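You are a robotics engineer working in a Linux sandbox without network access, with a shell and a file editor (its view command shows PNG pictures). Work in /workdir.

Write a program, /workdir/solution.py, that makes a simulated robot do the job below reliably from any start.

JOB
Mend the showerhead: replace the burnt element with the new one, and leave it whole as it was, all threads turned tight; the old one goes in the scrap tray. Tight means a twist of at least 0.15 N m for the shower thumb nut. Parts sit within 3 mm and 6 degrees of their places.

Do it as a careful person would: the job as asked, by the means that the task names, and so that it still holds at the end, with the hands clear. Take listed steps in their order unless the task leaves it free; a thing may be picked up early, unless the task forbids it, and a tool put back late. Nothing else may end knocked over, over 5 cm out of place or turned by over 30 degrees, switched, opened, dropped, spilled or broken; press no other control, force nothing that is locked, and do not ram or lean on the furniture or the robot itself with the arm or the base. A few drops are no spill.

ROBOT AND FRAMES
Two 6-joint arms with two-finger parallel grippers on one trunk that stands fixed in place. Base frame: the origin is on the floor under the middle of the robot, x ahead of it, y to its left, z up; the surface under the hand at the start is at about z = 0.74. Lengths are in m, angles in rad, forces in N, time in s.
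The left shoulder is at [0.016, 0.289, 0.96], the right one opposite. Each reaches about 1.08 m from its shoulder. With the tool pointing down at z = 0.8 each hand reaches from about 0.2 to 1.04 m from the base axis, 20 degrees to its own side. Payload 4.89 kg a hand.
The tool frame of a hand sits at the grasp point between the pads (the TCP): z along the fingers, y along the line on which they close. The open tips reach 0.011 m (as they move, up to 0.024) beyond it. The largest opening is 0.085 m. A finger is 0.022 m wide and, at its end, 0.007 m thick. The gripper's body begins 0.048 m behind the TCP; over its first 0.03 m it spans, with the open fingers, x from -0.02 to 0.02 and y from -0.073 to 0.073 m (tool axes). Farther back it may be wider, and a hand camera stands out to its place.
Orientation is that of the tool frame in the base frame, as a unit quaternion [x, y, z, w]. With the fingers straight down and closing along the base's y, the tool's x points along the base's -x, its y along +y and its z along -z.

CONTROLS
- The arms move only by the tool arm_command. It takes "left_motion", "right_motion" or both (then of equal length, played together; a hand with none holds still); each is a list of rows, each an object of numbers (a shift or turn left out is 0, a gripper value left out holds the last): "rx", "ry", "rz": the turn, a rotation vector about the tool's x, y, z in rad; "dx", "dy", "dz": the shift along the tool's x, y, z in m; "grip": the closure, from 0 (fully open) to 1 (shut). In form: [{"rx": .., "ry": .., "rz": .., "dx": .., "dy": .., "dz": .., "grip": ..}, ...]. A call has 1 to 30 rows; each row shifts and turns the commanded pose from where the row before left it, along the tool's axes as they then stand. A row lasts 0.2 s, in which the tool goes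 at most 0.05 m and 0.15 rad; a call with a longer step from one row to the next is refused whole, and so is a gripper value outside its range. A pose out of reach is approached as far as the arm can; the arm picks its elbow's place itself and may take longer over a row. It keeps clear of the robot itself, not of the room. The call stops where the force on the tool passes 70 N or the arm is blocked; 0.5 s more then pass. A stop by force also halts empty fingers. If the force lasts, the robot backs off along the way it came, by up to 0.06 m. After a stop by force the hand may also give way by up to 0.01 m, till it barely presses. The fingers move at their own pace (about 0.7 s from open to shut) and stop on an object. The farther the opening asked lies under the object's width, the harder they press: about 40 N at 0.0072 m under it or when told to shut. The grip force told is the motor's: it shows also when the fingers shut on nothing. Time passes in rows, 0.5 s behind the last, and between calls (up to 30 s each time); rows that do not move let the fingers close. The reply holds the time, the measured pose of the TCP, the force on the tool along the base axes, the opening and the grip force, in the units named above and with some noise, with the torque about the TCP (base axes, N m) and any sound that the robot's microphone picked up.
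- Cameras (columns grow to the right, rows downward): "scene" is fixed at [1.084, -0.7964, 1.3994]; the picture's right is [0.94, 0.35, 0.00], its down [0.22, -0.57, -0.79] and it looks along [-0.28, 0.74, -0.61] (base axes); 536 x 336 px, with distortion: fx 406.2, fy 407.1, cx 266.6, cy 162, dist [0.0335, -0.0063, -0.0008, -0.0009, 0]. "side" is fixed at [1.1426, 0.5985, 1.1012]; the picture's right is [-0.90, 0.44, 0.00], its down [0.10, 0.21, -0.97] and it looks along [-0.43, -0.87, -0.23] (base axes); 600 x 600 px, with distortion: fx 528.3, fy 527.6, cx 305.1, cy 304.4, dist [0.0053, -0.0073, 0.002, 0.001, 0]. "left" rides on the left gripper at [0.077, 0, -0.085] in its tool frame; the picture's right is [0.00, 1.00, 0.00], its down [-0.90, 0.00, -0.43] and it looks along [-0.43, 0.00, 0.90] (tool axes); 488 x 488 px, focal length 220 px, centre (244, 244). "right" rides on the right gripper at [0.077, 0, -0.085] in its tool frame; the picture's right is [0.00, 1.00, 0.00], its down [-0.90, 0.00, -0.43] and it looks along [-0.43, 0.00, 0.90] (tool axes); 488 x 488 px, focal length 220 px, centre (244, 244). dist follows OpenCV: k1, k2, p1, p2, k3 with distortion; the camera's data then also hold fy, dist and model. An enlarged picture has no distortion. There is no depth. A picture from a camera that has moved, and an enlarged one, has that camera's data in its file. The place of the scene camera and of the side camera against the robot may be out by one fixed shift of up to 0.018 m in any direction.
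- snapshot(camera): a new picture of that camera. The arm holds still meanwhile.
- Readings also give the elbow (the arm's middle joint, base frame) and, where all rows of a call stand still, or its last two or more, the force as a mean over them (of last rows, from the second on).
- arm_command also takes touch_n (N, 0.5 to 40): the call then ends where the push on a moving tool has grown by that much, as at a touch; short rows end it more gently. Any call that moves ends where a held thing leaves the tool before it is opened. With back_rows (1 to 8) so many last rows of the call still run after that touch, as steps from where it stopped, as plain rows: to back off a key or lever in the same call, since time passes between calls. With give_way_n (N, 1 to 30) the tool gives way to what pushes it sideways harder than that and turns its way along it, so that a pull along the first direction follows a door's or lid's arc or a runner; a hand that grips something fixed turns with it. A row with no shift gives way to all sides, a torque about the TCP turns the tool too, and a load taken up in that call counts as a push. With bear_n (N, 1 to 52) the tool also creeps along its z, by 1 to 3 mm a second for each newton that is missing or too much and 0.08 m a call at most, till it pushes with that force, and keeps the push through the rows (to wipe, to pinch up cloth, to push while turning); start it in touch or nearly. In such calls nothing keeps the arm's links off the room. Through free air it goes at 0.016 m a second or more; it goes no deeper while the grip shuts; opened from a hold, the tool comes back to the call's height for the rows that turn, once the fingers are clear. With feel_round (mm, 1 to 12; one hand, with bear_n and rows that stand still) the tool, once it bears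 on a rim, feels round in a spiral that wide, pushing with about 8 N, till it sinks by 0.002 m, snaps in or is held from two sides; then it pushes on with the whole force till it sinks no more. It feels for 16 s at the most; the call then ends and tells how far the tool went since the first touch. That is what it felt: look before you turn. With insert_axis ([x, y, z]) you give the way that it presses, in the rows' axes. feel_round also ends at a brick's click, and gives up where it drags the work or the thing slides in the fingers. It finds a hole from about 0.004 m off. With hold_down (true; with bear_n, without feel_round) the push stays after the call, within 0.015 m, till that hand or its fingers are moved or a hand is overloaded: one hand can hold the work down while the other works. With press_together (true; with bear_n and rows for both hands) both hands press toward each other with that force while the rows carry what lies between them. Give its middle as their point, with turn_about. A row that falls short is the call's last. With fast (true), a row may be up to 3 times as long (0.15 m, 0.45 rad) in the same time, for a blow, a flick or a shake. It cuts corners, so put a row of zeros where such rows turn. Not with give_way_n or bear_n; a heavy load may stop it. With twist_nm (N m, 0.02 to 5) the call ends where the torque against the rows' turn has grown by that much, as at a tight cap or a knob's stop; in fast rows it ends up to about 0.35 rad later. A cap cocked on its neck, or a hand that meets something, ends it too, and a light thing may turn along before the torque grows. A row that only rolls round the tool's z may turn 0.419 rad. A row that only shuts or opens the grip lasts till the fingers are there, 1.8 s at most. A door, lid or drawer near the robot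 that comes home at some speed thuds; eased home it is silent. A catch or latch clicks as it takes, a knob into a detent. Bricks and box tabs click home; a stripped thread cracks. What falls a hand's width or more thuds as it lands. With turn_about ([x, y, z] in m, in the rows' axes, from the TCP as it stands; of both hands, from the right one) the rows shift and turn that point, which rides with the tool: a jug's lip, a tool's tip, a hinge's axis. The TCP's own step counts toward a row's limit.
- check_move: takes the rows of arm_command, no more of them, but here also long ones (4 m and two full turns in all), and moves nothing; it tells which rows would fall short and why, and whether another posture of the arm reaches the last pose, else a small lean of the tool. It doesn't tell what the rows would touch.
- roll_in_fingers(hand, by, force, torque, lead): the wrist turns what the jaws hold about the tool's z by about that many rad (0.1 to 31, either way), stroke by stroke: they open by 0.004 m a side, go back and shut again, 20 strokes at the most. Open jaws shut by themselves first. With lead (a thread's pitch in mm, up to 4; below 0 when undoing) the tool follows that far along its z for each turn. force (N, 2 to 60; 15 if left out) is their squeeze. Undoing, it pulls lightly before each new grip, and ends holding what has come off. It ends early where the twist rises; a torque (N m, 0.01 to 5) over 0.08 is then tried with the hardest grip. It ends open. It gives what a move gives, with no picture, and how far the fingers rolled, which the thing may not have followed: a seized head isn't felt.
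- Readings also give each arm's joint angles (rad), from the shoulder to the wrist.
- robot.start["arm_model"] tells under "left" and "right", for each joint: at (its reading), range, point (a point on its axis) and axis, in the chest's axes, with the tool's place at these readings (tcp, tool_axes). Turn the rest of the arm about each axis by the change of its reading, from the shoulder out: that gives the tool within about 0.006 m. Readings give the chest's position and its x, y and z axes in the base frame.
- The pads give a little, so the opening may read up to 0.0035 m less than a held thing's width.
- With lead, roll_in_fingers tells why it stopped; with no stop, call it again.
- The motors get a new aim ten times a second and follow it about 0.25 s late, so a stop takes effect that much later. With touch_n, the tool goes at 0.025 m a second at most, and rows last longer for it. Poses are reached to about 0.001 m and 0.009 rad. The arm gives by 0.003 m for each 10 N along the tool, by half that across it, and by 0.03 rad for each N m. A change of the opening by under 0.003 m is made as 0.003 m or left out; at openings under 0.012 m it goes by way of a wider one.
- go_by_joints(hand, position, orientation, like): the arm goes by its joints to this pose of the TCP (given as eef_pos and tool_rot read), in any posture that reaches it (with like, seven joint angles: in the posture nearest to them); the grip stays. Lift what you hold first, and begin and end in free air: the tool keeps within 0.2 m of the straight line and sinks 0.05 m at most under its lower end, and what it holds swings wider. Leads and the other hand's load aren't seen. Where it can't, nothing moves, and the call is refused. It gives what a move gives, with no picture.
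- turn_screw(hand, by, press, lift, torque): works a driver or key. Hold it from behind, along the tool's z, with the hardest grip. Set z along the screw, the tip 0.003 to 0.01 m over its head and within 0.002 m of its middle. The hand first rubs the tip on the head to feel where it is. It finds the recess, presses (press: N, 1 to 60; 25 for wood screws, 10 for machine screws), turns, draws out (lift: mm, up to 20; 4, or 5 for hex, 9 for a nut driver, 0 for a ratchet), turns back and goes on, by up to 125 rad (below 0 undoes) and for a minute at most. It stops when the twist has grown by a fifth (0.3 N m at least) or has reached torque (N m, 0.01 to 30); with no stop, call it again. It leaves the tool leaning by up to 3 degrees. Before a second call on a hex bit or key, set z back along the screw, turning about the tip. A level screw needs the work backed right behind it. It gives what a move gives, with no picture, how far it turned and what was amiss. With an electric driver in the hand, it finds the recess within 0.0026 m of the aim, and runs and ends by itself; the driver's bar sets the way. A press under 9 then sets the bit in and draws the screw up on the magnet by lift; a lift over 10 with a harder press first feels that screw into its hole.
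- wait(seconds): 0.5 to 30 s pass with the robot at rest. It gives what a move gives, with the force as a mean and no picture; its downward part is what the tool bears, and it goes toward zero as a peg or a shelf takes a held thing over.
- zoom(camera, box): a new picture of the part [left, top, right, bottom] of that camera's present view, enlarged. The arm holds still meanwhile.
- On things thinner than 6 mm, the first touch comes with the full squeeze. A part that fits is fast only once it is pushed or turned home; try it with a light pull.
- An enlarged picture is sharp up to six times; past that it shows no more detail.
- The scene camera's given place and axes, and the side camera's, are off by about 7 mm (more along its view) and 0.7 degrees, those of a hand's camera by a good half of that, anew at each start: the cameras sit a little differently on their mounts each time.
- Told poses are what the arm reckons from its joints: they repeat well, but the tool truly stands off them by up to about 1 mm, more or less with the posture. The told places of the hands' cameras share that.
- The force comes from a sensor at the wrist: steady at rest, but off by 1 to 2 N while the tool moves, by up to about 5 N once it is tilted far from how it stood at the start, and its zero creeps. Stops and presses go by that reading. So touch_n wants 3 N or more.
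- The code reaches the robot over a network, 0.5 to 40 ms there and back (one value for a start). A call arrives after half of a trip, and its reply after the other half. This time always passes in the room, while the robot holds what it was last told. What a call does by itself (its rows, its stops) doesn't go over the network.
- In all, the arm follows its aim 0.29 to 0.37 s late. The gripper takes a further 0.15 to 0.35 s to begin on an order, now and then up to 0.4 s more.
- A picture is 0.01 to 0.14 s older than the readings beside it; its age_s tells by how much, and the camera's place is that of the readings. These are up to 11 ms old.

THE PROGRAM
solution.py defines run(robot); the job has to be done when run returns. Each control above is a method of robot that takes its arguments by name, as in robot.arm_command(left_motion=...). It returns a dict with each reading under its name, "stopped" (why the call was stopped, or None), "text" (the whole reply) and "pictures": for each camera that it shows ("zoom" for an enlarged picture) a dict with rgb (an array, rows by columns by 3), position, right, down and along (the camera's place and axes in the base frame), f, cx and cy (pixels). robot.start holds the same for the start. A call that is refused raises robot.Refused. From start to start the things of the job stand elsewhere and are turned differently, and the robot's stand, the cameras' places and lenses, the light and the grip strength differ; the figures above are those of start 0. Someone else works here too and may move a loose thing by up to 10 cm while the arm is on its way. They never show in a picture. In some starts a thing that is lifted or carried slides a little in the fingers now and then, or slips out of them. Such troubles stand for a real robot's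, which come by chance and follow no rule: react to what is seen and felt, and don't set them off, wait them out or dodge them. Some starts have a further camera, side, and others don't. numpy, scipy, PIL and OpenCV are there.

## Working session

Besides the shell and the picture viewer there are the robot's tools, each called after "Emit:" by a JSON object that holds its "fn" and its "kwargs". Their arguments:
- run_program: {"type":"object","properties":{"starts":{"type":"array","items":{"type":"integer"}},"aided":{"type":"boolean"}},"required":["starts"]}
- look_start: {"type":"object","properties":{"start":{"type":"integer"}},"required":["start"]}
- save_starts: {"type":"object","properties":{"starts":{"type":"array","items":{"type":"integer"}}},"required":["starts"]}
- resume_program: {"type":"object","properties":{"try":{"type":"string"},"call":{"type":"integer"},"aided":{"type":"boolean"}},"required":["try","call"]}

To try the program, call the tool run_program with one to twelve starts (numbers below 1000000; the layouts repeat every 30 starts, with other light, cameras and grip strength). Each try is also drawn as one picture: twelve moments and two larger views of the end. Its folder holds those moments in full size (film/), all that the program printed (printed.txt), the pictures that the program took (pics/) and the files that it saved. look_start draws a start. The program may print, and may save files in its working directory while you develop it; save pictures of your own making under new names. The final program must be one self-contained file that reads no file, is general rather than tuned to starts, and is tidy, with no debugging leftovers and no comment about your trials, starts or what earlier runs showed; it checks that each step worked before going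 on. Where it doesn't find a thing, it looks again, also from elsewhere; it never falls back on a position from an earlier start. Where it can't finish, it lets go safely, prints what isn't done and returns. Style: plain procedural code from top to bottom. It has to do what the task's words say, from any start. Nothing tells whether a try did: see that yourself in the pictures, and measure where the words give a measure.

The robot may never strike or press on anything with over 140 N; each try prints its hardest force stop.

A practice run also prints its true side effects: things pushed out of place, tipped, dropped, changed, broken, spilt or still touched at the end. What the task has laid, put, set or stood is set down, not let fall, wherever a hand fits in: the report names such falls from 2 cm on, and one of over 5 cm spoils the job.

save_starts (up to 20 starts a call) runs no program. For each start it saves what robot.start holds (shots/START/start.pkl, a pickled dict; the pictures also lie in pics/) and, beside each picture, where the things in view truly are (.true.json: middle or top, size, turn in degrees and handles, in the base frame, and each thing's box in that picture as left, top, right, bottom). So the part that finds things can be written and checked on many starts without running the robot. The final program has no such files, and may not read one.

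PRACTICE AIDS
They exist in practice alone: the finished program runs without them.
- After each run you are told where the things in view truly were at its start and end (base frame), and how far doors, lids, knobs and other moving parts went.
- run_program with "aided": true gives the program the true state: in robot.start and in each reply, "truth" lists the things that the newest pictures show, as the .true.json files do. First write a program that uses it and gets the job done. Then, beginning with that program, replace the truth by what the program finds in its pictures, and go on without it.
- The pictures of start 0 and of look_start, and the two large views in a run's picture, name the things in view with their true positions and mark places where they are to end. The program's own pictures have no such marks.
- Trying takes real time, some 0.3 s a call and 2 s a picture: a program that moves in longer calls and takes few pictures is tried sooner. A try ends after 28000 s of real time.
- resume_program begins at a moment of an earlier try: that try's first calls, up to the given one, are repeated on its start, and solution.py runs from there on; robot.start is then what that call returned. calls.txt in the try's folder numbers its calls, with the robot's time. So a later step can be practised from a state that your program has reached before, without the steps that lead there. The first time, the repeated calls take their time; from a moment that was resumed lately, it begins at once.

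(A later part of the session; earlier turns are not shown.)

```bash
cd /workdir; cat src/a_head.py src/b_see.py src/c_top.py
```

```text
"""Mend the showerhead: take it apart, swap the element, build it up again, scrap the old one.

From the bottom, the rod in the body carries: element, heating chamber, water spreader, spray
rose, sealing washer and thumb nut.  The right hand does the repair; it presses on the nut while
turning it, which keeps the body from turning along.  The left hand takes the burnt element to
the scrap tray if that is too far for the right one.  Lengths are in m and angles in rad.
"""
import cv2
import numpy as np
from scipy.optimize import least_squares
from scipy.spatial.transform import Rotation


class Trouble(Exception):
    """A step went wrong; it may be tried again."""


# ---------------------------------------------------------------- the kit and the robot

def ring(radius, z, count=60, x=0.0, lobes=0.0):
    """Points and tangents of a level circle; lobes is the depth of twelve grip flutes."""
    a = np.arange(count) * 2 * np.pi / count
    r, slope = radius + lobes * np.cos(12 * a), -12 * lobes * np.sin(12 * a)
    c, s = np.cos(a), np.sin(a)
    tangents = np.c_[slope * c - r * s, slope * s + r * c, 0 * a]
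    return np.c_[x + r * c, r * s, z + 0 * a, tangents / np.linalg.norm(tangents, axis=1, keepdims=True)]


def rectangle(half_x, half_y, z):
    """Points and tangents of a level rectangle."""
    rows = []
    for side in (-1, 1):
        rows += [(x, side * half_y, z, 1, 0, 0) for x in np.arange(0.0006 - half_x, half_x, 0.0008)]
        rows += [(side * half_x, y, z, 0, 1, 0) for y in np.arange(0.0006 - half_y, half_y, 0.0008)]
    return np.array(rows)


# A shape stands on its origin, its foot.  seat: the height of that over the board when fitted.
# width: its size between the pads.  tips: how far over its foot the finger tips take it.
# play: how far it may tilt and still slide down the rod.  drop: how far it slides by itself.
# rings: edges that look the same however it is turned.  keys: edges that repeat every `period`.
# sides: edges that help when it has fallen over.  mark: radius and height of a pattern on one end.
# solid: cylinders (radius, bottom, top) that hide what is behind them.
# sure: the share of its edges that a picture must confirm.
ELEMENT = dict(
    radius=0.023, height=0.033, seat=0.030, width=0.0225, tips=0.016, play=0.05, period=np.pi,
    rings=np.r_[ring(0.009, 0.033), ring(0.0040, 0.033, 30)],
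    keys=np.r_[rectangle(0.022, 0.0075, 0.005), ring(0.0034, 0.005, 24, 0.017), ring(0.0034, 0.005, 24, -0.017)],
    sides=np.r_[rectangle(0.022, 0.0075, 0.0), rectangle(0.022, 0.0075, 0.005)][::4],
    solid=[(0.012, 0.005, 0.029), (0.009, 0.029, 0.033)])
SHAPES = {
    'new element': ELEMENT,
    'burnt element': ELEMENT,
    'chamber': dict(
        radius=0.0285, height=0.040, seat=0.030, width=0.057, tips=0.024, play=0.06, mark=(0.004, 0.040),
        rings=np.r_[ring(0.0281, 0.040, 90), ring(0.0285, 0.0, 90), ring(0.004, 0.040, 30)],
        solid=[(0.0285, 0.0, 0.040)]),
    'spreader': dict(
        radius=0.024, height=0.008, seat=0.070, width=0.047, tips=0.0015, play=0.1, mark=(0.0175, 0.008),
        rings=np.r_[ring(0.024, 0.008, 90), ring(0.024, 0.0, 90), ring(0.0041, 0.008, 30)],
        solid=[(0.024, 0.0, 0.008)]),
    'rose': dict(
        radius=0.058, height=0.064, seat=0.034, width=0.028, tips=0.0525, play=0.04,
        rings=np.r_[ring(0.058, 0.0, 90), ring(0.048, 0.051, 90), ring(0.014, 0.064, 40), ring(0.004, 0.064, 20)],
        solid=[(0.058, 0.0, 0.012), (0.052, 0.012, 0.03), (0.048, 0.03, 0.051), (0.014, 0.051, 0.064)]),
    'washer': dict(
        radius=0.0115, height=0.005, seat=0.098, width=0.023, tips=0.001, play=0.25, drop=0.011, sure=0.7,
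        rings=np.r_[ring(0.0115, 0.005), ring(0.0115, 0.0), ring(0.0042, 0.005, 30)],
        solid=[(0.0115, 0.0, 0.005)]),
    'nut': dict(
        radius=0.015, height=0.016, seat=0.103, width=0.030, tips=0.002, play=0.11, mark=(0.0035, 0.0),
        period=np.pi / 6,
        rings=np.r_[ring(0.0138, 0.0147), ring(0.0142, 0.0013)],
        keys=np.r_[ring(0.0138, 0.0147, 144, lobes=0.0006), ring(0.0142, 0.0013, 144, lobes=0.0006)],
        sides=np.array([(x, y, z, 0, 0, 1) for x, y in ring(0.014, 0.0, 30)[:, :2] for z in (0.004, 0.007, 0.01)]),
        solid=[(0.0137, 0.001, 0.0146)]),
    'body': dict(
        radius=0.058, height=0.1087, seat=0.0, period=np.pi,
        rings=np.r_[ring(0.0582, 0.040, 120), ring(0.0542, 0.040, 120), ring(0.002, 0.1087, 24)],
        keys=np.r_[ring(0.0018, 0.041, 16, 0.017), ring(0.0018, 0.041, 16, -0.017)],
        solid=[(0.058, 0.0, 0.03)]),
}
COVERS = ['chamber', 'spreader', 'rose', 'washer', 'nut']          # what sits over the element
HOLE_RINGS = ((0.021, 16), (0.028, 24), (0.035, 24), (0.042, 32))  # the rose's spray holes
HOLES = np.concatenate([ring(r, 0.051, n)[:, :3] for r, n in HOLE_RINGS])
TRAY_SIZE, TRAY_FLOOR, TRAY_RIM = (0.09, 0.11), 0.004, 0.022
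THREAD, LEAD = 0.005, 0.001 / (2 * np.pi)     # the length of the nut's thread, and its advance per rad
TIGHT = 0.27                                  # N m, with a margin over the 0.15 that is asked
PUSH = 9.0                                    # N on the nut; its friction keeps the body from turning
BOARD_LEVEL = 0.748                           # roughly; it is measured by touch

BASES = {'left': np.array([0.06, 0.42]), 'right': np.array([0.06, -0.42])}
RESTS = {'left': [0.5, 0.45, 1.12, 0.0, 0.0], 'right': [0.5, -0.45, 1.12, 0.0, 0.0]}
REACH = 0.875                                 # from an arm's base, with the tool pointing down
STRETCH = 0.8                                 # from the shoulder to the wrist, with the elbow a little bent
SIDEWAYS = -np.pi / 2                         # the working yaw; it keeps the camera off the leaflet
SWING = 2.8                                   # how far the wrist rolls either way from its middle
LEANS = (-0.55, 1.3)                          # how far the tool leans near the board; the camera is low at the first
GIVE = 0.0005                                 # how far the aim must sink for each newton of push
LOOKOUTS = ((0.76, -0.15), (0.76, -0.4), (0.7, 0.0))     # from where the right camera sees the board
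UP = np.array([0.0, 0.0, 1.0])

# How far a fit may stray from its first guess: three shifts and three turns.
STANDING = np.array([0.02, 0.02, 1e-5, 1e-5, 1e-5, 0.3])
IN_HAND = np.array([0.005, 0.005, 0.003, 0.1, 0.1, 0.3])
LOOSELY = np.array([0.02, 0.02, 0.004, 0.02, 0.02, 0.3])


def spin(yaw):
    return Rotation.from_euler('z', yaw).as_matrix()


def yaw_of(axes):
    return np.arctan2(axes[1, 0], axes[0, 0])


def wrapped(angle, period):
    return (angle + period / 2) % period - period / 2


def middle_of(name, foot, axes):
    return foot + axes[:, 2] * SHAPES[name]['height'] / 2


def depth_of(name, axes):
    """How far a part so turned reaches below its middle."""
    shape = SHAPES[name]
    return shape['solid'][0][0] * np.hypot(*axes[:2, 2]) + shape['height'] / 2 * abs(axes[2, 2])


def span_from(hand, place):
    return np.linalg.norm(place[..., :2] - BASES[hand], axis=-1)


def middle_yaw(hand, place):
    """The tool's yaw at which the wrist is in the middle of its range when the hand is over a place."""
    x, y = place[:2] - BASES[hand]
    return np.arctan2(y, x) + np.arcsin(0.134 / np.hypot(x, y)) * np.sign(BASES[hand][1])


def arm_line(hand, tcp, tool):
    """Points along the arm from its elbow to its wrist for a pose of the tool, and how far it is stretched."""
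    shoulder, wrist = np.r_[BASES[hand], 0.96], tcp - 0.242 * tool[:, 2]
    ahead, aside, _ = spin(middle_yaw(hand, wrist)).T
    link = np.cross(aside, tool[:, 2])
    joint = wrist + 0.1 * link / np.linalg.norm(link)
    out, up = (joint - shoulder) @ ahead, joint[2] - shoulder[2]
    stretch = np.hypot(out, up)
    slope = np.arctan2(up, out) + np.arccos(min((stretch ** 2 + 0.425 ** 2 - 0.392 ** 2) / (0.85 * stretch), 1))
    elbow = shoulder + 0.425 * (np.cos(slope) * ahead + np.sin(slope) * UP)
    corner = shoulder + out * ahead + up * UP
    return np.r_[np.linspace(elbow, corner, 8), np.linspace(corner, joint, 3)[1:], [wrist]], stretch


def in_reach(name, place, margin=0.0):
    """Whether the hands that have to take a part can do so at this place."""
    hands = BASES if name == 'burnt element' else ['right']
    return np.all([span_from(hand, place) < REACH - margin for hand in hands], 0)


def tip_reach(gap):
    """How far the finger tips stand beyond the TCP at this opening."""
    return np.sqrt(0.057 ** 2 - (gap / 2 - 0.005) ** 2) - 0.0325


# ---------------------------------------------------------------- measuring in a picture

def make_view(picture, fix, blockers=()):
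    """A picture with its camera's corrected place; blockers tell which points lie in the hand."""
    axes = np.stack([picture[k] for k in ('right', 'down', 'along')], 1)
    return dict(picture=picture, rgb=picture['rgb'].astype(np.float32), blockers=list(blockers),
                eye=picture['position'] + axes @ fix[:3], axes=axes @ Rotation.from_rotvec(fix[3:]).as_matrix(),
                f=picture['f'], centre=np.array([picture['cx'], picture['cy']]))


def project(view, points):
    local = (points - view['eye']) @ view['axes']
    return local[..., :2] / np.maximum(local[..., 2:], 1e-3) * view['f'] + view['centre']


def sample(image, pixels):
    """The image at a two-dimensional array of pixel places; zero outside it."""
    return cv2.remap(image, pixels.astype(np.float32), None, cv2.INTER_LINEAR)


def solid_blocker(name, foot, axes, margin):
    def inside(points):
        local = (points - foot) @ axes
        r, z = np.hypot(local[..., 0], local[..., 1]), local[..., 2]
        hit = np.zeros(r.shape, bool)
        for radius, bottom, top in SHAPES[name]['solid']:
            hit |= (r < radius + margin) & (z > bottom - margin) & (z < top + margin)
        return hit
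    return inside


def finger_blocker(tcp, tool, gap):
    def inside(points):
        x, y, z = np.moveaxis(np.abs((points - tcp) @ tool + [0, 0, 1]), -1, 0)
        outer = gap / 2 + np.where(z < 1.008, 0.04, 0.011)
        return (x < 0.014) & (y > gap / 2 - 0.001) & (y < outer) & (z < 1.001 + tip_reach(gap))
    return inside


def visible_edges(view, name, edges, foot, axes):
    """Those edges of a shape that the camera can see, with their normals in the picture."""
    points = edges[:, :3] @ axes.T + foot
    pixels = project(view, points)
    tangents = project(view, points + 0.0002 * edges[:, 3:] @ axes.T) - pixels
    lengths = np.linalg.norm(tangents, axis=1) + 1e-9
    normals = tangents[:, ::-1] * [1, -1] / lengths[:, None]
    sight = points[:, None] + (view['eye'] - points)[:, None] * np.linspace(0.006, 0.8, 70)[:, None]
    seen = ((pixels > 5) & (pixels < np.array(view['rgb'].shape[1::-1]) - 6)).all(1) & (lengths > lengths.max() / 2)
    for inside in view['blockers'] + [solid_blocker(name, foot, axes, -0.0003)]:
        seen &= ~inside(sight).any(1)
    return edges[seen, :3], normals[seen]


def edge_strength(view, pixels, normals):
    """How steeply the picture changes across and along these normals at these pixel places."""
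    if 'slopes' not in view:
        image = cv2.GaussianBlur(np.log(view['rgb'] + 30), (0, 0), 1.8)
        gy, gx = np.gradient(image, axis=(0, 1))
        view['slopes'] = np.stack([(gx * gx).mean(2), (gx * gy).mean(2), (gy * gy).mean(2)], -1)
    xx, xy, yy = np.moveaxis(sample(view['slopes'], pixels), -1, 0)
    nx, ny = normals[..., 0], normals[..., 1]
    across = np.maximum(xx * nx * nx + 2 * xy * nx * ny + yy * ny * ny, 0)
    return np.sqrt(across), np.sqrt(np.maximum(xx + yy - across, 0))


def edge_score(view, pixels, normals):
    """For each row of pixel places, how well the picture has edges there with these normals."""
    across, along = edge_strength(view, pixels, normals)
    return ((across - 1.5 * along) / (np.hypot(across, along) + 0.02)).mean(-1)


def moved(foot, axes, change):
    return foot + change[:3], Rotation.from_rotvec(change[3:]).as_matrix() @ axes


def robust(misses):
    """Misses in pixels, with the large ones softened, weighted like a dozen independent ones."""
    return np.sign(misses) * np.sqrt(np.log1p((misses / 0.8) ** 2) * 12 / max(len(misses), 12))


def refine(view, name, edges, foot, axes, slack):
    """Pull a shape onto the nearest edges.  Gives its pose and the share of its edges that were met."""
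    image = cv2.GaussianBlur(np.log(view['rgb'] + 30), (0, 0), 0.9)
    change = np.zeros(6)
    for width in (4.0, 3.0, 2.0):
        pose = moved(foot, axes, change)
        points, normals = visible_edges(view, name, edges, *pose)
        if len(points) < 20:
            return foot, axes, 0.0
        pixels = project(view, points @ pose[1].T + pose[0])
        steps = np.arange(-2 * width, 2 * width + 0.1, 0.25)
        line = sample(image, pixels[:, None] + normals[:, None] * steps[:, None])
        slope = np.linalg.norm(line[:, 4:] - line[:, :-4], axis=2)
        peak = np.where((slope[:, 1:-1] >= slope[:, :-2]) & (slope[:, 1:-1] >= slope[:, 2:]), slope[:, 1:-1], 0)
        best = (np.sqrt(peak) * np.exp(-(steps[3:-3] / width) ** 2 / 2)).argmax(1)
        target = pixels + normals * steps[3:-3][best, None]
        strong = peak[np.arange(len(best)), best] > 0.025

        def misses(change):
            place, turn = moved(foot, axes, change)
            return ((project(view, points @ turn.T + place) - target) * normals).sum(1)

        change = least_squares(lambda x: np.r_[robust(misses(x)[strong]), x / slack], change,
                               x_scale=slack, max_nfev=12).x
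    across, along = edge_strength(view, target[None], normals)
    near = np.abs(misses(change)) < 0.0004 * view['f'] / np.linalg.norm(foot - view['eye'])
    return (*moved(foot, axes, change), np.mean(strong & near & (across > 2.5 * along)))


def best_turn(view, name, foot, axes):
    """The turn about its own axis at which a shape's keys meet the picture best."""
    shape, found = SHAPES[name], [(-1.0, 0.0)]
    for yaw in np.arange(-shape['period'] / 2, shape['period'] / 2, 0.035):
        turn = axes @ spin(yaw)
        points, normals = visible_edges(view, name, shape['keys'], foot, turn)
        if len(points) >= 12:
            score = edge_score(view, project(view, points @ turn.T + foot)[None], normals)[0]
            found.append((score * np.sqrt(len(points)), yaw))
    return axes @ spin(max(found)[1])


def best_shifts(view, name, edges, foot, axes, span, count):
    """The level shifts of up to span at which these edges meet the picture best."""
    points, normals = visible_edges(view, name, edges, foot, axes)
    if len(points) < 20:
        return []
    steps = np.arange(-span, span, max(2 * np.linalg.norm(foot - view['eye']) / view['f'], span / 45))
    shifts = np.stack(np.meshgrid(steps, steps, [0.0]), -1).reshape(-1, 3)
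    score = edge_score(view, project(view, points @ axes.T + foot + shifts[:, None]), normals)
    grid = score.reshape(len(steps), -1).astype(np.float32)
    peaks = np.flatnonzero(grid == cv2.dilate(grid, np.ones((5, 5))))
    return shifts[peaks[np.argsort(-score[peaks])[:count]]]


def fit_outline(view, name, foot, axes, span, slack):
    """Pose of a shape near the given one, and the share of its edges that the picture confirms."""
    shape, found = SHAPES[name], [(foot, axes, 0.0)]
    for lift in np.unique((np.arange(-3, 3.1, 1.5) * slack[2]).round(3)):
        for shift in best_shifts(view, name, shape['rings'], foot + lift * UP, axes, span, 3):
            place, turn, share = refine(view, name, shape['rings'], foot + lift * UP + shift, axes, slack)
            if 'keys' in shape:
                turn = best_turn(view, name, place, turn)
                edges = shape['keys'] if name == 'nut' else np.r_[shape['rings'], shape['keys']]
                place, turn, share = refine(view, name, edges, place, turn, slack)
            found.append((place, turn, share - 0.06 * (lift != 0)))
    return max(found, key=lambda fit: fit[2])


def outline(view, name, foot, axes):
    """The visible edges of a part in any pose, with the lines along which its sides turn away."""
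    shape, (x, y, _) = SHAPES[name], (view['eye'] - foot) @ axes
    edges = [shape['rings'][::2], shape.get('sides', np.zeros((0, 6)))]
    for radius, bottom, top in shape['solid']:
        for side in (-1, 1) if np.hypot(x, y) > 1.2 * radius else ():
            a = np.arctan2(y, x) + side * np.arccos(radius / np.hypot(x, y))
            edges.append([(radius * np.cos(a), radius * np.sin(a), z, 0, 0, 1)
                          for z in np.arange(bottom, top, shape['radius'] / 12)])
    return visible_edges(view, name, np.concatenate(edges), foot, axes)


def shrunk(view, scale):
    small = dict(view, rgb=cv2.resize(view['rgb'], None, fx=scale, fy=scale, interpolation=cv2.INTER_AREA),
                 f=view['f'] * scale, centre=(view['centre'] + 0.5) * scale - 0.5)
    small.pop('slopes', None)
    return small


def best_pose(views, name, middle, axes, shifts, turns=np.zeros((1, 3))):
    """Of these changes to a part's pose, the one that suits the views best: its score, middle and axes."""
    half, score = SHAPES[name]['height'] / 2 * UP, 0.0
    turned = Rotation.from_rotvec(turns).as_matrix() @ axes
    for view in views:
        points, normals = outline(view, name, middle - axes @ half, axes)
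        if len(points) >= 15:
            places = (points - half) @ turned.transpose(0, 2, 1) + (middle + shifts)[:, None]
            score = score + edge_score(view, project(view, places), normals) / len(views)
    best = np.argmax(score)
    return np.max(score), middle + shifts[best], turned[best % len(turns)]


def fit_anyhow(views, name, place, span):
    """Foot, axes and score of a part that lies in any way at a place, or on something there.

    The first view, from above, gives guesses; the others tell their heights and choose among them."""
    shape, eye = SHAPES[name], views[0]['eye']
    pixel = shape['radius'] / 24
    views = [shrunk(view, min(np.linalg.norm(view['eye'] - place - 0.03 * UP) / view['f'] / pixel, 1.0)) for view in views]
    steps = np.arange(-span, span, 2 * pixel)
    level_shifts = np.stack(np.meshgrid(steps, steps, [0.0]), -1).reshape(-1, 3)
    guesses = []
    for tilt in np.arange(0, 1.6, np.pi / 16):
        count = 32 if shape is ELEMENT else int(32 * np.sin(tilt)) + 1
        for heading in np.linspace(0, 2 * np.pi, count, endpoint=False):
            axes = Rotation.from_euler('ZX', [heading, tilt]).as_matrix()
            for lift in (0.0, 0.04, 0.08):
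                middle = place + (eye - place) * (lift + depth_of(name, axes)) / (eye - place)[2]
                _, middle, _ = best_pose(views[:1], name, middle, axes, level_shifts)
                rises = np.arange(-0.02 if lift else -0.01, 0.03, 3 * pixel)[:, None]
                guesses.append(best_pose(views, name, middle, axes, rises * (eye - middle) / (eye - middle)[2]))
    chance = np.random.default_rng(0)
    for count, size in ((24, 1.5), (16, 1.5), (12, 1.0), (8, 0.7), (4, 0.5), (4, 0.3), (2, 0.2)):
        shifts, turns = chance.normal(0, size, (2, 500, 3)) * (np.arange(500) > 0)[:, None]
        guesses = [best_pose(views, name, middle, axes, shifts * pixel * [1, 1, 2], turns * 0.06)
                   for _, middle, axes in sorted(guesses, key=lambda guess: -guess[0])[:count]]
    score, middle, axes = max(guesses, key=lambda guess: guess[0])
    return middle - axes[:, 2] * shape['height'] / 2, axes, score


def mark_strength(view, name, foot, axes):
    """How squarely the camera faces a part's marked end, and how much pattern it sees at the mark."""
    radius, z = SHAPES[name]['mark']
    points = np.array([ring(radius + off, z, 96)[:, :3] for off in (-0.0007, 0.0, 0.0007)]) @ axes.T + foot
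    sight = view['eye'] - points.mean((0, 1))
    view = shrunk(view, min(np.linalg.norm(sight) / view['f'] / 0.00025, 1.0))
    shade = np.log(view['rgb'] + 30)
    pattern = np.abs(cv2.GaussianBlur(shade, (0, 0), 1.0) - cv2.GaussianBlur(shade, (0, 0), 4.0)).mean(2)
    return sight @ axes[:, 2] / np.linalg.norm(sight) * (1 if z else -1), sample(pattern, project(view, points)).mean()


def right_way_round(views, name, foot, axes):
    """Of the two poses that give a part the same outline, the one that agrees with its mark."""
    poses = [(foot, axes), (foot + axes[:, 2] * SHAPES[name]['height'], axes * [1, -1, -1])]
    if 'mark' not in SHAPES[name]:
        return poses[0]
    _, strength, k = max((*mark_strength(view, name, *poses[k]), k) for view in views for k in (0, 1))
    return poses[k if strength > 0.035 else 1 - k]


def palette(view, name, foot, axes):
    """The colours inside a part's outline, with their brightness counting little."""
    inner = np.concatenate([ring(share * radius, z, 12)[:, :3] for radius, bottom, top in SHAPES[name]['solid']
                            for z in np.linspace(bottom, top, 5)[1:-1] for share in (0.5, 0.85)])
    pixels = project(view, inner @ axes.T + foot)
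    shade = np.log(sample(cv2.GaussianBlur(view['rgb'], (0, 0), 1.5), pixels[None])[0] + 20)
    return shade - 0.9 * shade.mean(1, keepdims=True)


def likeness(colours, others):
    """The share of either palette that the other one has too."""
    near = np.linalg.norm(colours[:, None] - others, axis=2) < 0.08
    return min(near.any(0).mean(), near.any(1).mean())


def dark_dots(view):
    grey = cv2.GaussianBlur(view['rgb'].mean(2), (0, 0), 0.7)
    ground = cv2.morphologyEx(grey, cv2.MORPH_CLOSE, cv2.getStructuringElement(cv2.MORPH_ELLIPSE, (17, 17)))
    dark = 1 - grey / (ground + 1)
    _, _, boxes, middles = cv2.connectedComponentsWithStats(((dark > 0.25) & (ground > 40)).astype(np.uint8))
    w, h, area = boxes[:, 2:].T
    return middles[(area >= 6) & (area <= 170) & (np.maximum(w, h) < 1.8 * np.minimum(w, h)) & (area > 0.6 * w * h)]


def fit_rose(view, name, foot, axes, span, slack):
    """Pose of the rose from its spray holes, the share of them found, and the pairs (hole, pixel)."""
    dots = dark_dots(view)
    if len(dots) < 20:
        return foot, axes, 0.0, None
    steps = np.arange(-span, span, 0.0008)
    shifts = np.stack(np.meshgrid(steps, steps), -1).reshape(-1, 2)
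    eye = (view['eye'] - foot) @ axes - HOLES[0, 2] * UP
    rays = np.c_[(dots - view['centre']) / view['f'], np.ones(len(dots))] @ view['axes'].T @ axes
    best = (-1.0, None)
    for lift in np.unique((np.arange(-3, 3.1, 0.5) * slack[2]).round(3)):
        flat = eye[:2] + rays[:, :2] * (lift - eye[2]) / rays[:, 2:]
        middles = shifts + (eye[:2] - shifts) * lift / eye[2]
        radii = np.linalg.norm(flat - middles[:, None], axis=2)
        off = np.abs(radii[..., None] - [r for r, _ in HOLE_RINGS]).min(2)
        votes = np.exp(-(off / 0.0007) ** 2).sum(1)
        if votes.max() > best[0]:
            best = (votes.max(), foot + axes @ np.r_[middles[votes.argmax()], lift])

    def pairs(place, turn, within):
        gaps = np.linalg.norm(project(view, HOLES @ turn.T + place)[:, None] - dots, axis=2)
        near = gaps.min(1) < within * view['f'] / np.linalg.norm(place - view['eye'])
        return HOLES[near], dots[gaps.argmin(1)[near]], near.sum() - 0.02 * gaps.min(1)[near].sum()

    foot = best[1]
    axes = max((axes @ spin(yaw) for yaw in np.arange(-np.pi / 8, np.pi / 8, 0.015)),
               key=lambda turn: pairs(foot, turn, 0.0015)[2])
    change = np.zeros(6)
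    for within in (0.0025, 0.0015, 0.0006):
        holes, pixels, _ = pairs(*moved(foot, axes, change), within)

        def misses(change):
            place, turn = moved(foot, axes, change)
            return np.r_[3 * robust((project(view, holes @ turn.T + place) - pixels).ravel()), change / slack]

        change = least_squares(misses, change, x_scale=slack).x
    return (*moved(foot, axes, change), len(holes) / len(HOLES), (holes, pixels))


def rod_tip(view, body):
    """The foot of the brass rod, from its end that stands out of the rose, or None."""
    steps = np.arange(-0.006, 0.006, 0.0001)
    points = body + np.stack(np.meshgrid(steps, steps, [0.105]), -1)[:, :, 0]
    shade = np.log(sample(cv2.GaussianBlur(view['rgb'], (0, 0), 1.0), project(view, points)) + 20)
    yellow = shade[..., 1] - shade[..., 2]
    brass = yellow > np.percentile(yellow, (30, 90)).mean()
    return np.r_[points[brass].mean(0)[:2], body[2]] if points[brass].std(0).max() < 0.0023 else None


def camera_fix(sightings, foot, axes):
    """The hand camera's error on its mount, from pictures of the resting rose at several wrist angles."""
    def misses(x):
        turn, place = spin(x[8]) @ axes, foot + [x[6], x[7], 0]
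        off = [(project(make_view(picture, x[:6]), holes @ turn.T + place) - pixels).ravel()
               for picture, holes, pixels in sightings]
        return np.concatenate(off + [x[:3] / 0.008, x[3:6] / 0.012])

    result = least_squares(misses, np.zeros(9), x_scale=1e-3)
    return result.x[:6], foot + [*result.x[6:8], 0], np.sqrt(np.mean(result.fun ** 2))


# ---------------------------------------------------------------- the board, seen from above

CELL = 0.002
GRID = np.stack(np.meshgrid(np.arange(0.5, 1.1, CELL), np.arange(-0.8, 0.5, CELL), indexing='ij'), -1)


def disc(radius):
    return cv2.getStructuringElement(cv2.MORPH_ELLIPSE, (2 * round(radius / CELL) + 1,) * 2)


def patches(mask, least):
    """The connected parts of a mask that cover at least that area, the largest first."""
    count, labels, boxes, _ = cv2.connectedComponentsWithStats(mask.astype(np.uint8), connectivity=4)
    order = sorted(range(1, count), key=lambda k: -boxes[k, 4])
    return [labels == k for k in order if boxes[k, 4] * CELL ** 2 >= least]


def hull_of(mask):
    mask = mask.astype(np.uint8)
    return cv2.fillConvexPoly(0 * mask, cv2.convexHull(cv2.findNonZero(mask)), 1)


def around(place, radius):
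    return np.linalg.norm(GRID - place[:2], axis=2) < radius


def top_view(view, level):
    """The picture laid onto a level: its colours, and what of it the fingers leave in sight."""
    pixels = project(view, np.dstack([GRID, np.full(GRID.shape[:2], level)]))
    shade = np.log(sample(cv2.GaussianBlur(view['rgb'], (0, 0), 0.7), pixels) + 12)
    return shade, ((pixels > 3) & (pixels < view['centre'] * [1.98, 1.15])).all(2)


def read_board(view, level):
    """Masks of the bare wood and of the things that lie on it."""
    shade, seen = top_view(view, level)
    tint = shade - shade.mean(2, keepdims=True)
    wood = np.median(tint[seen & (tint[..., 0] - tint[..., 2] > 0.2)], 0)
    gx, gy = np.gradient(cv2.GaussianBlur(shade, (0, 0), 0.8), axis=(0, 1))
    edges = np.sqrt((gx ** 2 + gy ** 2).mean(2))
    plain = seen & (np.linalg.norm(tint - wood, axis=2) < 0.6 * np.linalg.norm(wood)) & (edges < 0.06)
    plain = cv2.morphologyEx(plain.astype(np.uint8), cv2.MORPH_OPEN, disc(0.004))
    pieces = patches(plain, 0.003)
    if not pieces:
        raise Trouble('the repair board is not in view')
    board = hull_of(pieces[0])
    things = cv2.morphologyEx(board & ~np.any(pieces, 0), cv2.MORPH_OPEN, disc(0.008))
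    return (board > 0) & (things == 0), things > 0


def read_changes(view, before, level):
    """Mask of what is new since an earlier picture from the same place; shadows do not count."""
    shade, seen = top_view(view, level)
    change = shade - top_view(before, level)[0]
    change -= np.median(change[seen], 0)
    new = seen & ((change.std(2) > 0.09) | (change.mean(2) > 0.3))
    return cv2.morphologyEx(new.astype(np.uint8), cv2.MORPH_CLOSE, disc(0.004)) > 0


def read_tray(view, level):
    """The middle of the red scrap tray, or None, and whether something lies in it."""
    shade, seen = top_view(view, level + TRAY_RIM)
    red = seen & (shade[..., 0] - shade[..., 1] - 2 * np.maximum(shade[..., 1] - shade[..., 2], 0) > 0.3)
    for patch in patches(cv2.morphologyEx(red.astype(np.uint8), cv2.MORPH_CLOSE, disc(0.004)), 0.003):
        border = cv2.convexHull(GRID[patch].astype(np.float32))
        middle, size, _ = cv2.minAreaRect(border)
        if np.abs(np.sort(size) - TRAY_SIZE).max() < 0.015 and cv2.contourArea(border) > 0.88 * np.prod(size):
            return np.r_[middle, level], cv2.erode(hull_of(patch) & ~patch, disc(0.006)).any()
    return None, False
```

```bash
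cd /workdir; cat src/d_move.py src/e_find.py
```

```text
# ---------------------------------------------------------------- moving
# An aim is x, y, z, yaw and lean of a TCP; with no lean its fingers point straight down.

def call(job, control, **arguments):
    try:
        job['now'].update(getattr(job['robot'], control)(**arguments))
    except job['robot'].Refused as refusal:
        raise Trouble(f'{control} was refused: {refusal}')
    return job['now']


def tool_axes(aim):
    return spin(aim[3]) @ np.diag([-1.0, 1.0, -1.0]) @ Rotation.from_euler('y', aim[4]).as_matrix()


def pose(job, hand):
    now = job['now']
    return np.array(now[hand + '_eef_pos']), Rotation.from_quat(now[hand + '_tool_rot']).as_matrix()


def gap_of(job, hand):
    return job['now'][hand + '_finger_gap']


def measured_aim(job, hand):
    tcp, tool = pose(job, hand)
    middle = middle_yaw(hand, tcp)
    return np.r_[tcp, middle + wrapped(yaw_of(-tool) - middle, 2 * np.pi), np.arcsin(tool[2, 0])]


def shifted(aim, x=0.0, y=0.0, z=0.0, yaw=0.0):
    return aim + [x, y, z, yaw, 0.0]


def plan_rows(start, legs, step, roll):
    """Rows along legs, each an aim or a finger opening, and the aim after each row."""
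    rows, aims = [], [start]
    for leg in legs:
        if np.isscalar(leg):
            rows.append({'grip': float(np.clip(1 - leg / 0.085, 0, 1))})
            aims.append(aims[-1])
            continue
        way = leg - aims[-1]
        turn_step = roll if leg[4] == aims[-1][4] == 0 and np.linalg.norm(way[:3]) < 0.0015 else 0.14
        count = int(np.ceil(max(np.linalg.norm(way[:3]) / step, np.linalg.norm(way[3:]) / turn_step, 1)))
        for aim in np.linspace(aims[-1], leg, count + 1)[1:]:
            tool = tool_axes(aims[-1])
            row = np.r_[tool.T @ (aim - aims[-1])[:3], Rotation.from_matrix(tool.T @ tool_axes(aim)).as_rotvec()]
            rows.append(dict(zip(('dx', 'dy', 'dz', 'rx', 'ry', 'rz'), row.round(7).tolist())))
            aims.append(aim)
    return rows, aims


def check_hold(job, hand):
    held = job['held']
    if not held or held['hand'] != hand:
        return
    slack = gap_of(job, hand) - SHAPES[held['name']]['width']
    if not -0.010 < slack < 0.002 or 'left the tool' in (job['now']['stopped'] or ''):
        job['held'] = None
        raise Trouble(f"the {held['name']} is not between the fingers")


def move(job, hand, *legs, step=0.04, roll=0.4, **guard):
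    """Go along the legs.  With a guard (touch_n or twist_nm), tells whether that ended the move."""
    rows, aims = plan_rows(job['aim'][hand], legs, step, roll)
    for first in range(0, len(rows), 30):
        stopped = call(job, 'arm_command', **{hand + '_motion': rows[first:first + 30]}, **guard)['stopped']
        path = aims[first:first + 31]
        job['aim'][hand] = path[-1]
        if stopped:
            here = measured_aim(job, hand)
            line = np.linspace(path[:-1], path[1:], 50).reshape(-1, 5)
            job['aim'][hand] = line[np.linalg.norm((line - here) * [1, 1, 1, 0.1, 0.1], axis=1).argmin()]
            job['aim'][hand][2] = here[2]
        check_hold(job, hand)
        if stopped and not guard:
            raise Trouble(f'the {hand} hand was {stopped}')
        if stopped:
            return True
    return False


def settle(job, hand, aim):
    """Make a short move that ends exactly at the aim, whatever went before."""
    call(job, 'go_by_joints', hand=hand, position=aim[:3].tolist(), like=job['now'][hand + '_joint angles'],
         orientation=Rotation.from_matrix(tool_axes(aim)).as_quat().tolist())
    job['aim'][hand] = aim
    check_hold(job, hand)


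def lower(job, hand, z, step=0.003):
    """Go down to z, or to where a touch is felt twice.  Gives the height reached."""
    goal, touch = np.r_[job['aim'][hand][:2], z, job['aim'][hand][3:]], np.inf
    while move(job, hand, goal, step=step, touch_n=5) and pose(job, hand)[0][2] < touch - 0.0007:
        touch = pose(job, hand)[0][2]
    return pose(job, hand)[0][2]


def push_of(job, hand):
    return job['now'][hand + '_contact_force'][2]


def press(job, force):
    """Let the right hand bear down with that force on what it grips."""
    for _ in range(4):
        missing = force - (push_of(job, 'right') - job['held']['idle_push'])
        if abs(missing) < 2:
            return
        move(job, 'right', shifted(job['aim']['right'], z=-GIVE * min(missing, 10)), step=0.003)


def clear_height(job, lean=0.0):
    """The TCP height at which the fingers, or what they hold, pass over the showerhead."""
    held, below = job['held'], 0.031
    if held:
        middle = middle_of(held['name'], held['foot'], held['axes'])
        below = max(middle[2] + depth_of(held['name'], held['axes']), below)
    return job['level'] + 0.124 + below + 0.05 * abs(np.sin(lean))


def upright(aim):
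    """The aim with no lean that has the wrist over the same place."""
    return np.r_[aim[:2] - 0.17 * tool_axes(aim)[:2, 2], aim[2:4], 0.0]


def rise(job, hand, step=0.04):
    """Go up to the clear height and let the tool hang straight."""
    aim = job['aim'][hand]
    if aim[2] < clear_height(job, aim[4]) - 0.001:
        move(job, hand, shifted(aim, z=clear_height(job, aim[4]) - aim[2]), step=step)
    if abs(aim[4]) > 0.02:
        move(job, hand, upright(job['aim'][hand]))


def rest(job, hand):
    """Take the hand up and back over the leaflet, out of the way."""
    home = np.array(RESTS[hand])
    if not np.allclose(job['aim'][hand], home):
        rise(job, hand)
        x, y = job['aim'][hand][:2]
        move(job, hand, np.r_[min(x, 0.68), y, home[2:]], home)


def travel(job, hand, place, yaw=SIDEWAYS, z=0.0, lean=0.0):
    """Bring the TCP over a place, at the clear height or at a greater z, by a way that is free."""
    rest(job, 'left' if hand == 'right' else 'right')
    rise(job, hand)
    goal = np.r_[place[:2], max(z, clear_height(job, lean)), yaw, lean]
    legs = [upright(goal), goal] if lean else [goal]
    if job['aim'][hand][0] < 0.6:
        legs.insert(0, np.r_[0.68, goal[1], RESTS[hand][2:]])
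    if np.abs(goal - job['aim'][hand]).max() > 0.01:
        move(job, hand, *legs)
    if (np.abs(measured_aim(job, hand) - goal) > [0.02, 0.02, 0.02, 0.1, 0.1]).any():
        job['aim'][hand] = measured_aim(job, hand)
        raise Trouble(f'the {hand} hand does not reach that far')
    settle(job, hand, goal)


# ---------------------------------------------------------------- finding things

def picture_view(job, hand, picture):
    """The view of a hand's camera, whose place is reckoned from the TCP so that the two agree."""
    tcp, tool = pose(job, hand)
    picture = dict(picture, position=tcp + tool @ job['cameras'][hand]['eye'])
    return make_view(picture, job['fix'][hand], [finger_blocker(tcp, tool, gap_of(job, hand))])


def look_round(job, hand):
    return picture_view(job, hand, call(job, 'snapshot', camera=hand)['pictures'][hand])


def look_at(job, hand, point, radius):
    """An enlarged view of what lies within radius of a point."""
    tcp, tool = pose(job, hand)
    camera = job['cameras'][hand]
    local = ((point - tcp) @ tool - camera['eye']) @ camera['axes']
    size = 2 * camera['centre']
    half = np.clip(camera['f'] * radius / local[2], size[0] / 12, size[0] / 2)
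    middle = np.clip(camera['centre'] + camera['f'] * local[:2] / local[2], half, size - half)
    box = np.r_[middle - half, middle + half].round().astype(int).tolist()
    return picture_view(job, hand, call(job, 'zoom', camera=hand, box=box)['pictures']['zoom'])


def colour_fits(view, name, foot, axes):
    """Tell apart loose parts that have like outlines, by the colour of their tops."""
    top = ring(0.0068, SHAPES[name]['height'] - 0.001, 24)[:, :3] @ axes.T + foot
    red, green, _ = np.median(sample(view['rgb'], project(view, top)[None])[0], 0)
    bright = green > 1.3 * np.median(view['rgb'][..., 1])
    return {'washer': red > 1.6 * green, 'new element': bright, 'burnt element': not bright}.get(name, True)


def measure(job, hand, name, foot, axes, span, slack):
    """Look at a part that is within span of the given pose.  Gives its foot and axes, or None."""
    view = look_at(job, hand, middle_of(name, foot, axes), 1.25 * SHAPES[name]['radius'] + span + 0.006)
    foot, axes, share = (fit_rose if name == 'rose' else fit_outline)(view, name, foot, axes, span, slack)[:3]
    loose = foot[2] < job['level'] + 0.01 and name != 'body'
    if share < SHAPES[name].get('sure', 0.42) or loose and not colour_fits(view, name, foot, axes):
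        return None
    if name != 'body' and not job['held']:
        job['palettes'][name] = palette(view, name, foot, axes)
    return right_way_round([view], name, foot, axes) if loose else (foot, axes)


def survey(job, lookout=LOOKOUTS[0]):
    """Look down on the whole board, and note what is bare of it and where the tray is.  Gives the view."""
    move(job, 'right', 0.085)
    travel(job, 'right', lookout, yaw=0.0, z=job['level'] + 0.41)
    view = look_round(job, 'right')
    job['bare'], job['things'] = read_board(view, job['level'])
    job['surveys'][lookout] = view['picture']
    tray = read_tray(view, job['level'])[0]
    if tray is not None:
        job['tray'] = tray
    return view


def outline_on_board(view, name, foot, level):
    """Mask of the board that a standing part covers or hides."""
    shape, mask = SHAPES[name], np.zeros(GRID.shape[:2], bool)
    for radius, bottom, top in shape['solid'] + [(shape['radius'], 0.0, 0.04 if name == 'body' else 0.005)]:
        for z in foot[2] + np.linspace(bottom, top, 4):
            scale = (view['eye'][2] - level) / (view['eye'][2] - z)
            middle = view['eye'][:2] + (foot[:2] - view['eye'][:2]) * scale
            mask |= around(middle, radius * scale + 0.007)
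    return mask


def candidates(job, name, lookout):
    """Places of things that could be this part, and whether they are new since the last lift; the likeliest first."""
    view = survey(job, lookout)
    known = np.zeros(GRID.shape[:2], bool) if job['tray'] is None else around(job['tray'], 0.06)
    for other, foot in job['places'].items():
        if other != name and not (name == 'body' and other in job['fitted']):
            known |= outline_on_board(view, other, foot, job['level'])
    before = make_view(job['before'].get(lookout, view['picture']), job['fix']['right'])
    new = read_changes(view, before, job['level']) & ~job['bare']
    shape, found = SHAPES[name], []
    for cost, mask in ((0.0, new & ~known), (0.5, job['things'] & ~known), (1.0, new)):
        for patch in patches(cv2.morphologyEx(mask.astype(np.uint8), cv2.MORPH_OPEN, disc(0.006)), 0.0003):
            middle = np.r_[GRID[patch].mean(0), job['level']]
            middle += (view['eye'] - middle) * [1, 1, 0] * shape['height'] / 2 / (view['eye'][2] - job['level'])
            misfit = abs(np.log(np.sqrt(patch.sum() / np.pi) * CELL / (shape['radius'] + 0.006)))
            if misfit < 0.8 and middle[0] > 0.58 and all(np.linalg.norm(middle - place) > 0.02 for _, place, _ in found):
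                found.append((cost + misfit, middle, (new & ~known)[patch].mean() > 0.1))
    return [candidate[1:] for candidate in sorted(found, key=lambda candidate: candidate[0])[:5]]


def search(job, name, inspect):
    """Inspect the last known place of a thing, then likely places seen from several viewpoints."""
    found = name in job['places'] and inspect(job['places'][name], 0.012)
    for lookout in () if found else LOOKOUTS:
        for place, _ in candidates(job, name, lookout):
            found = inspect(place, 0.035)
            if found:
                return found
    return found


def hover(job, place, z=0.0):
    """Bring the right hand over a place, or as near to that as it may go."""
    base = BASES['right']
    x, y = base + (place[:2] - base) * min(REACH / span_from('right', place), 1.0)
    travel(job, 'right', (max(x, 0.64), y), z=z)


def seat_of(job, name):
    return job['places']['body'] + UP * SHAPES[name]['seat']


def measure_body(job, place, span):
    """Find the rod by the rose's holes or by the body's rim.  Gives the body's foot and axes, or None."""
    for mark in ('rose', 'body') if 'rose' in job['fitted'] else ('body', 'rose'):
        foot = np.r_[place[:2], job['level'] + SHAPES[mark]['seat']]
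        found = measure(job, 'right', mark, foot, np.eye(3), span, STANDING if job['calibrated'] else LOOSELY)
        if found:
            job['places']['body'] = np.r_[found[0][:2], job['level']]
            job['places'].update({name: seat_of(job, name) for name in job['fitted']})
            return job['places']['body'], found[1]
    return None


def look_for_body(job):
    def inspect(place, span):
        hover(job, place)
        return measure_body(job, place, span)
    return search(job, 'body', inspect)


def find_body(job):
    found = look_for_body(job)
    if not found:
        raise Trouble('the showerhead was not found')
    return found


def find_on_rod(job, name):
    """Gives the foot and axes of a part if it sits on its seat as the topmost one, else None."""
    found = look_for_body(job) and measure(job, 'right', name, seat_of(job, name), np.eye(3), 0.004, STANDING)
    if found:
        job['fitted'] = [other for other in job['fitted'] if other != name] + [name]
        job['places'][name] = found[0]
    return found


def inspect_anyhow(job, name, place, span):
    """Look at a place from above and from three sides.  Gives foot and axes if the part lies there, else None."""
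    others = [solid_blocker(other, foot, np.eye(3), 0.001) for other, foot in job['places'].items()
              if other != name and np.linalg.norm((foot - place)[:2]) < 0.1]
    views, place = [], np.r_[place[:2], job['level']]
    for x, y in ((0, 0), (0.12, 0), (0, 0.12), (-0.12, 0)):
        hover(job, place + [x, y - 0.077, 0], job['level'] + 0.21)
        views.append(look_at(job, 'right', place + 0.05 * UP, SHAPES[name]['radius'] + span + 0.03))
        views[-1]['blockers'] += others
    foot, axes, score = fit_anyhow(views, name, place, span)
    colours = np.concatenate([palette(view, name, foot, axes) for view in views])
    if score > 0.2 and likeness(colours, job['palettes'].get(name, colours)) > 0.6:
        return right_way_round(views, name, foot, axes)
    return None


def find_fallen(job, name):
    """Look for a part that has fallen over, or onto or beside something.  Gives its foot and axes."""
    for lookout in LOOKOUTS:
        seen = candidates(job, name, lookout)
        places = [place for place, new in seen if new]
        if lookout == LOOKOUTS[0]:
            places += [job['places'][other] for other in (name, 'body') if other in job['places']]
        for place in places + [place for place, new in seen if not new]:
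            span = 0.065 - SHAPES[name]['radius'] if place is job['places']['body'] else 0.0
            found = inspect_anyhow(job, name, place, max(span, 0.033))
            if found:
                return found
    raise Trouble(f'the {name} was not found')


def find_loose(job, name):
    """Find a part that is off the rod, wherever it has got to.  Gives its foot and axes."""
    def inspect(place, span):
        hover(job, place)
        return measure(job, 'right', name, np.r_[place[:2], job['level']], np.eye(3), span, STANDING)
    foot, axes = search(job, name, inspect) or find_fallen(job, name)
    job['places'][name] = foot
    return foot, axes


def take_stock(job, name):
    """Look over the board before a part is taken, and find again any other that has been shifted."""
    survey(job)
    shifted_parts = [other for other, foot in job['places'].items() if other not in job['fitted'] + ['body', name]
                     and job['bare'][around(foot, SHAPES[other]['solid'][0][0])].mean() > 0.2]
    for other in shifted_parts:
        find_loose(job, other)
    if shifted_parts:
        survey(job)


def find_tray(job):
    for lookout in LOOKOUTS[::-1]:
        if job['tray'] is None:
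            survey(job, lookout)
    if job['tray'] is None:
        raise Trouble('the scrap tray was not found')


def free_spot(job, name):
    """A place on the board for this part that leaves room for those still to come off the rod."""
    bare = job['bare'].copy()
    from_rod = np.linalg.norm(GRID - job['places']['body'][:2], axis=2)
    board = hull_of(bare)
    from_edge = cv2.distanceTransform(board, cv2.DIST_L2, 5) * CELL
    for part in sorted(set(job['fitted'] + [name]), key=lambda part: (-SHAPES[part]['radius'], part)):
        radius = max(SHAPES[part]['radius'], SHAPES[part]['width'] / 2 + 0.012)
        from_things = cv2.distanceTransform((bare | (board == 0)).astype(np.uint8), cv2.DIST_L2, 5) * CELL
        room = np.min([from_things - radius, 2 * (from_edge - radius), from_rod - 0.085 - radius], 0)
        stretch = np.maximum(span_from('right', GRID) - (REACH - 0.09), 0)
        merit = np.where(in_reach(part, GRID, 0.02), np.minimum(room, 0.045) - 0.03 * from_rod - 0.2 * stretch, -1)
        best = np.unravel_index(merit.argmax(), merit.shape)
        if part == name and room[best] > 0.005:
            return np.r_[GRID[best], job['level']]
        bare &= ~around(GRID[best], radius)
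    raise Trouble(f'there is no room on the board for the {name}')
```

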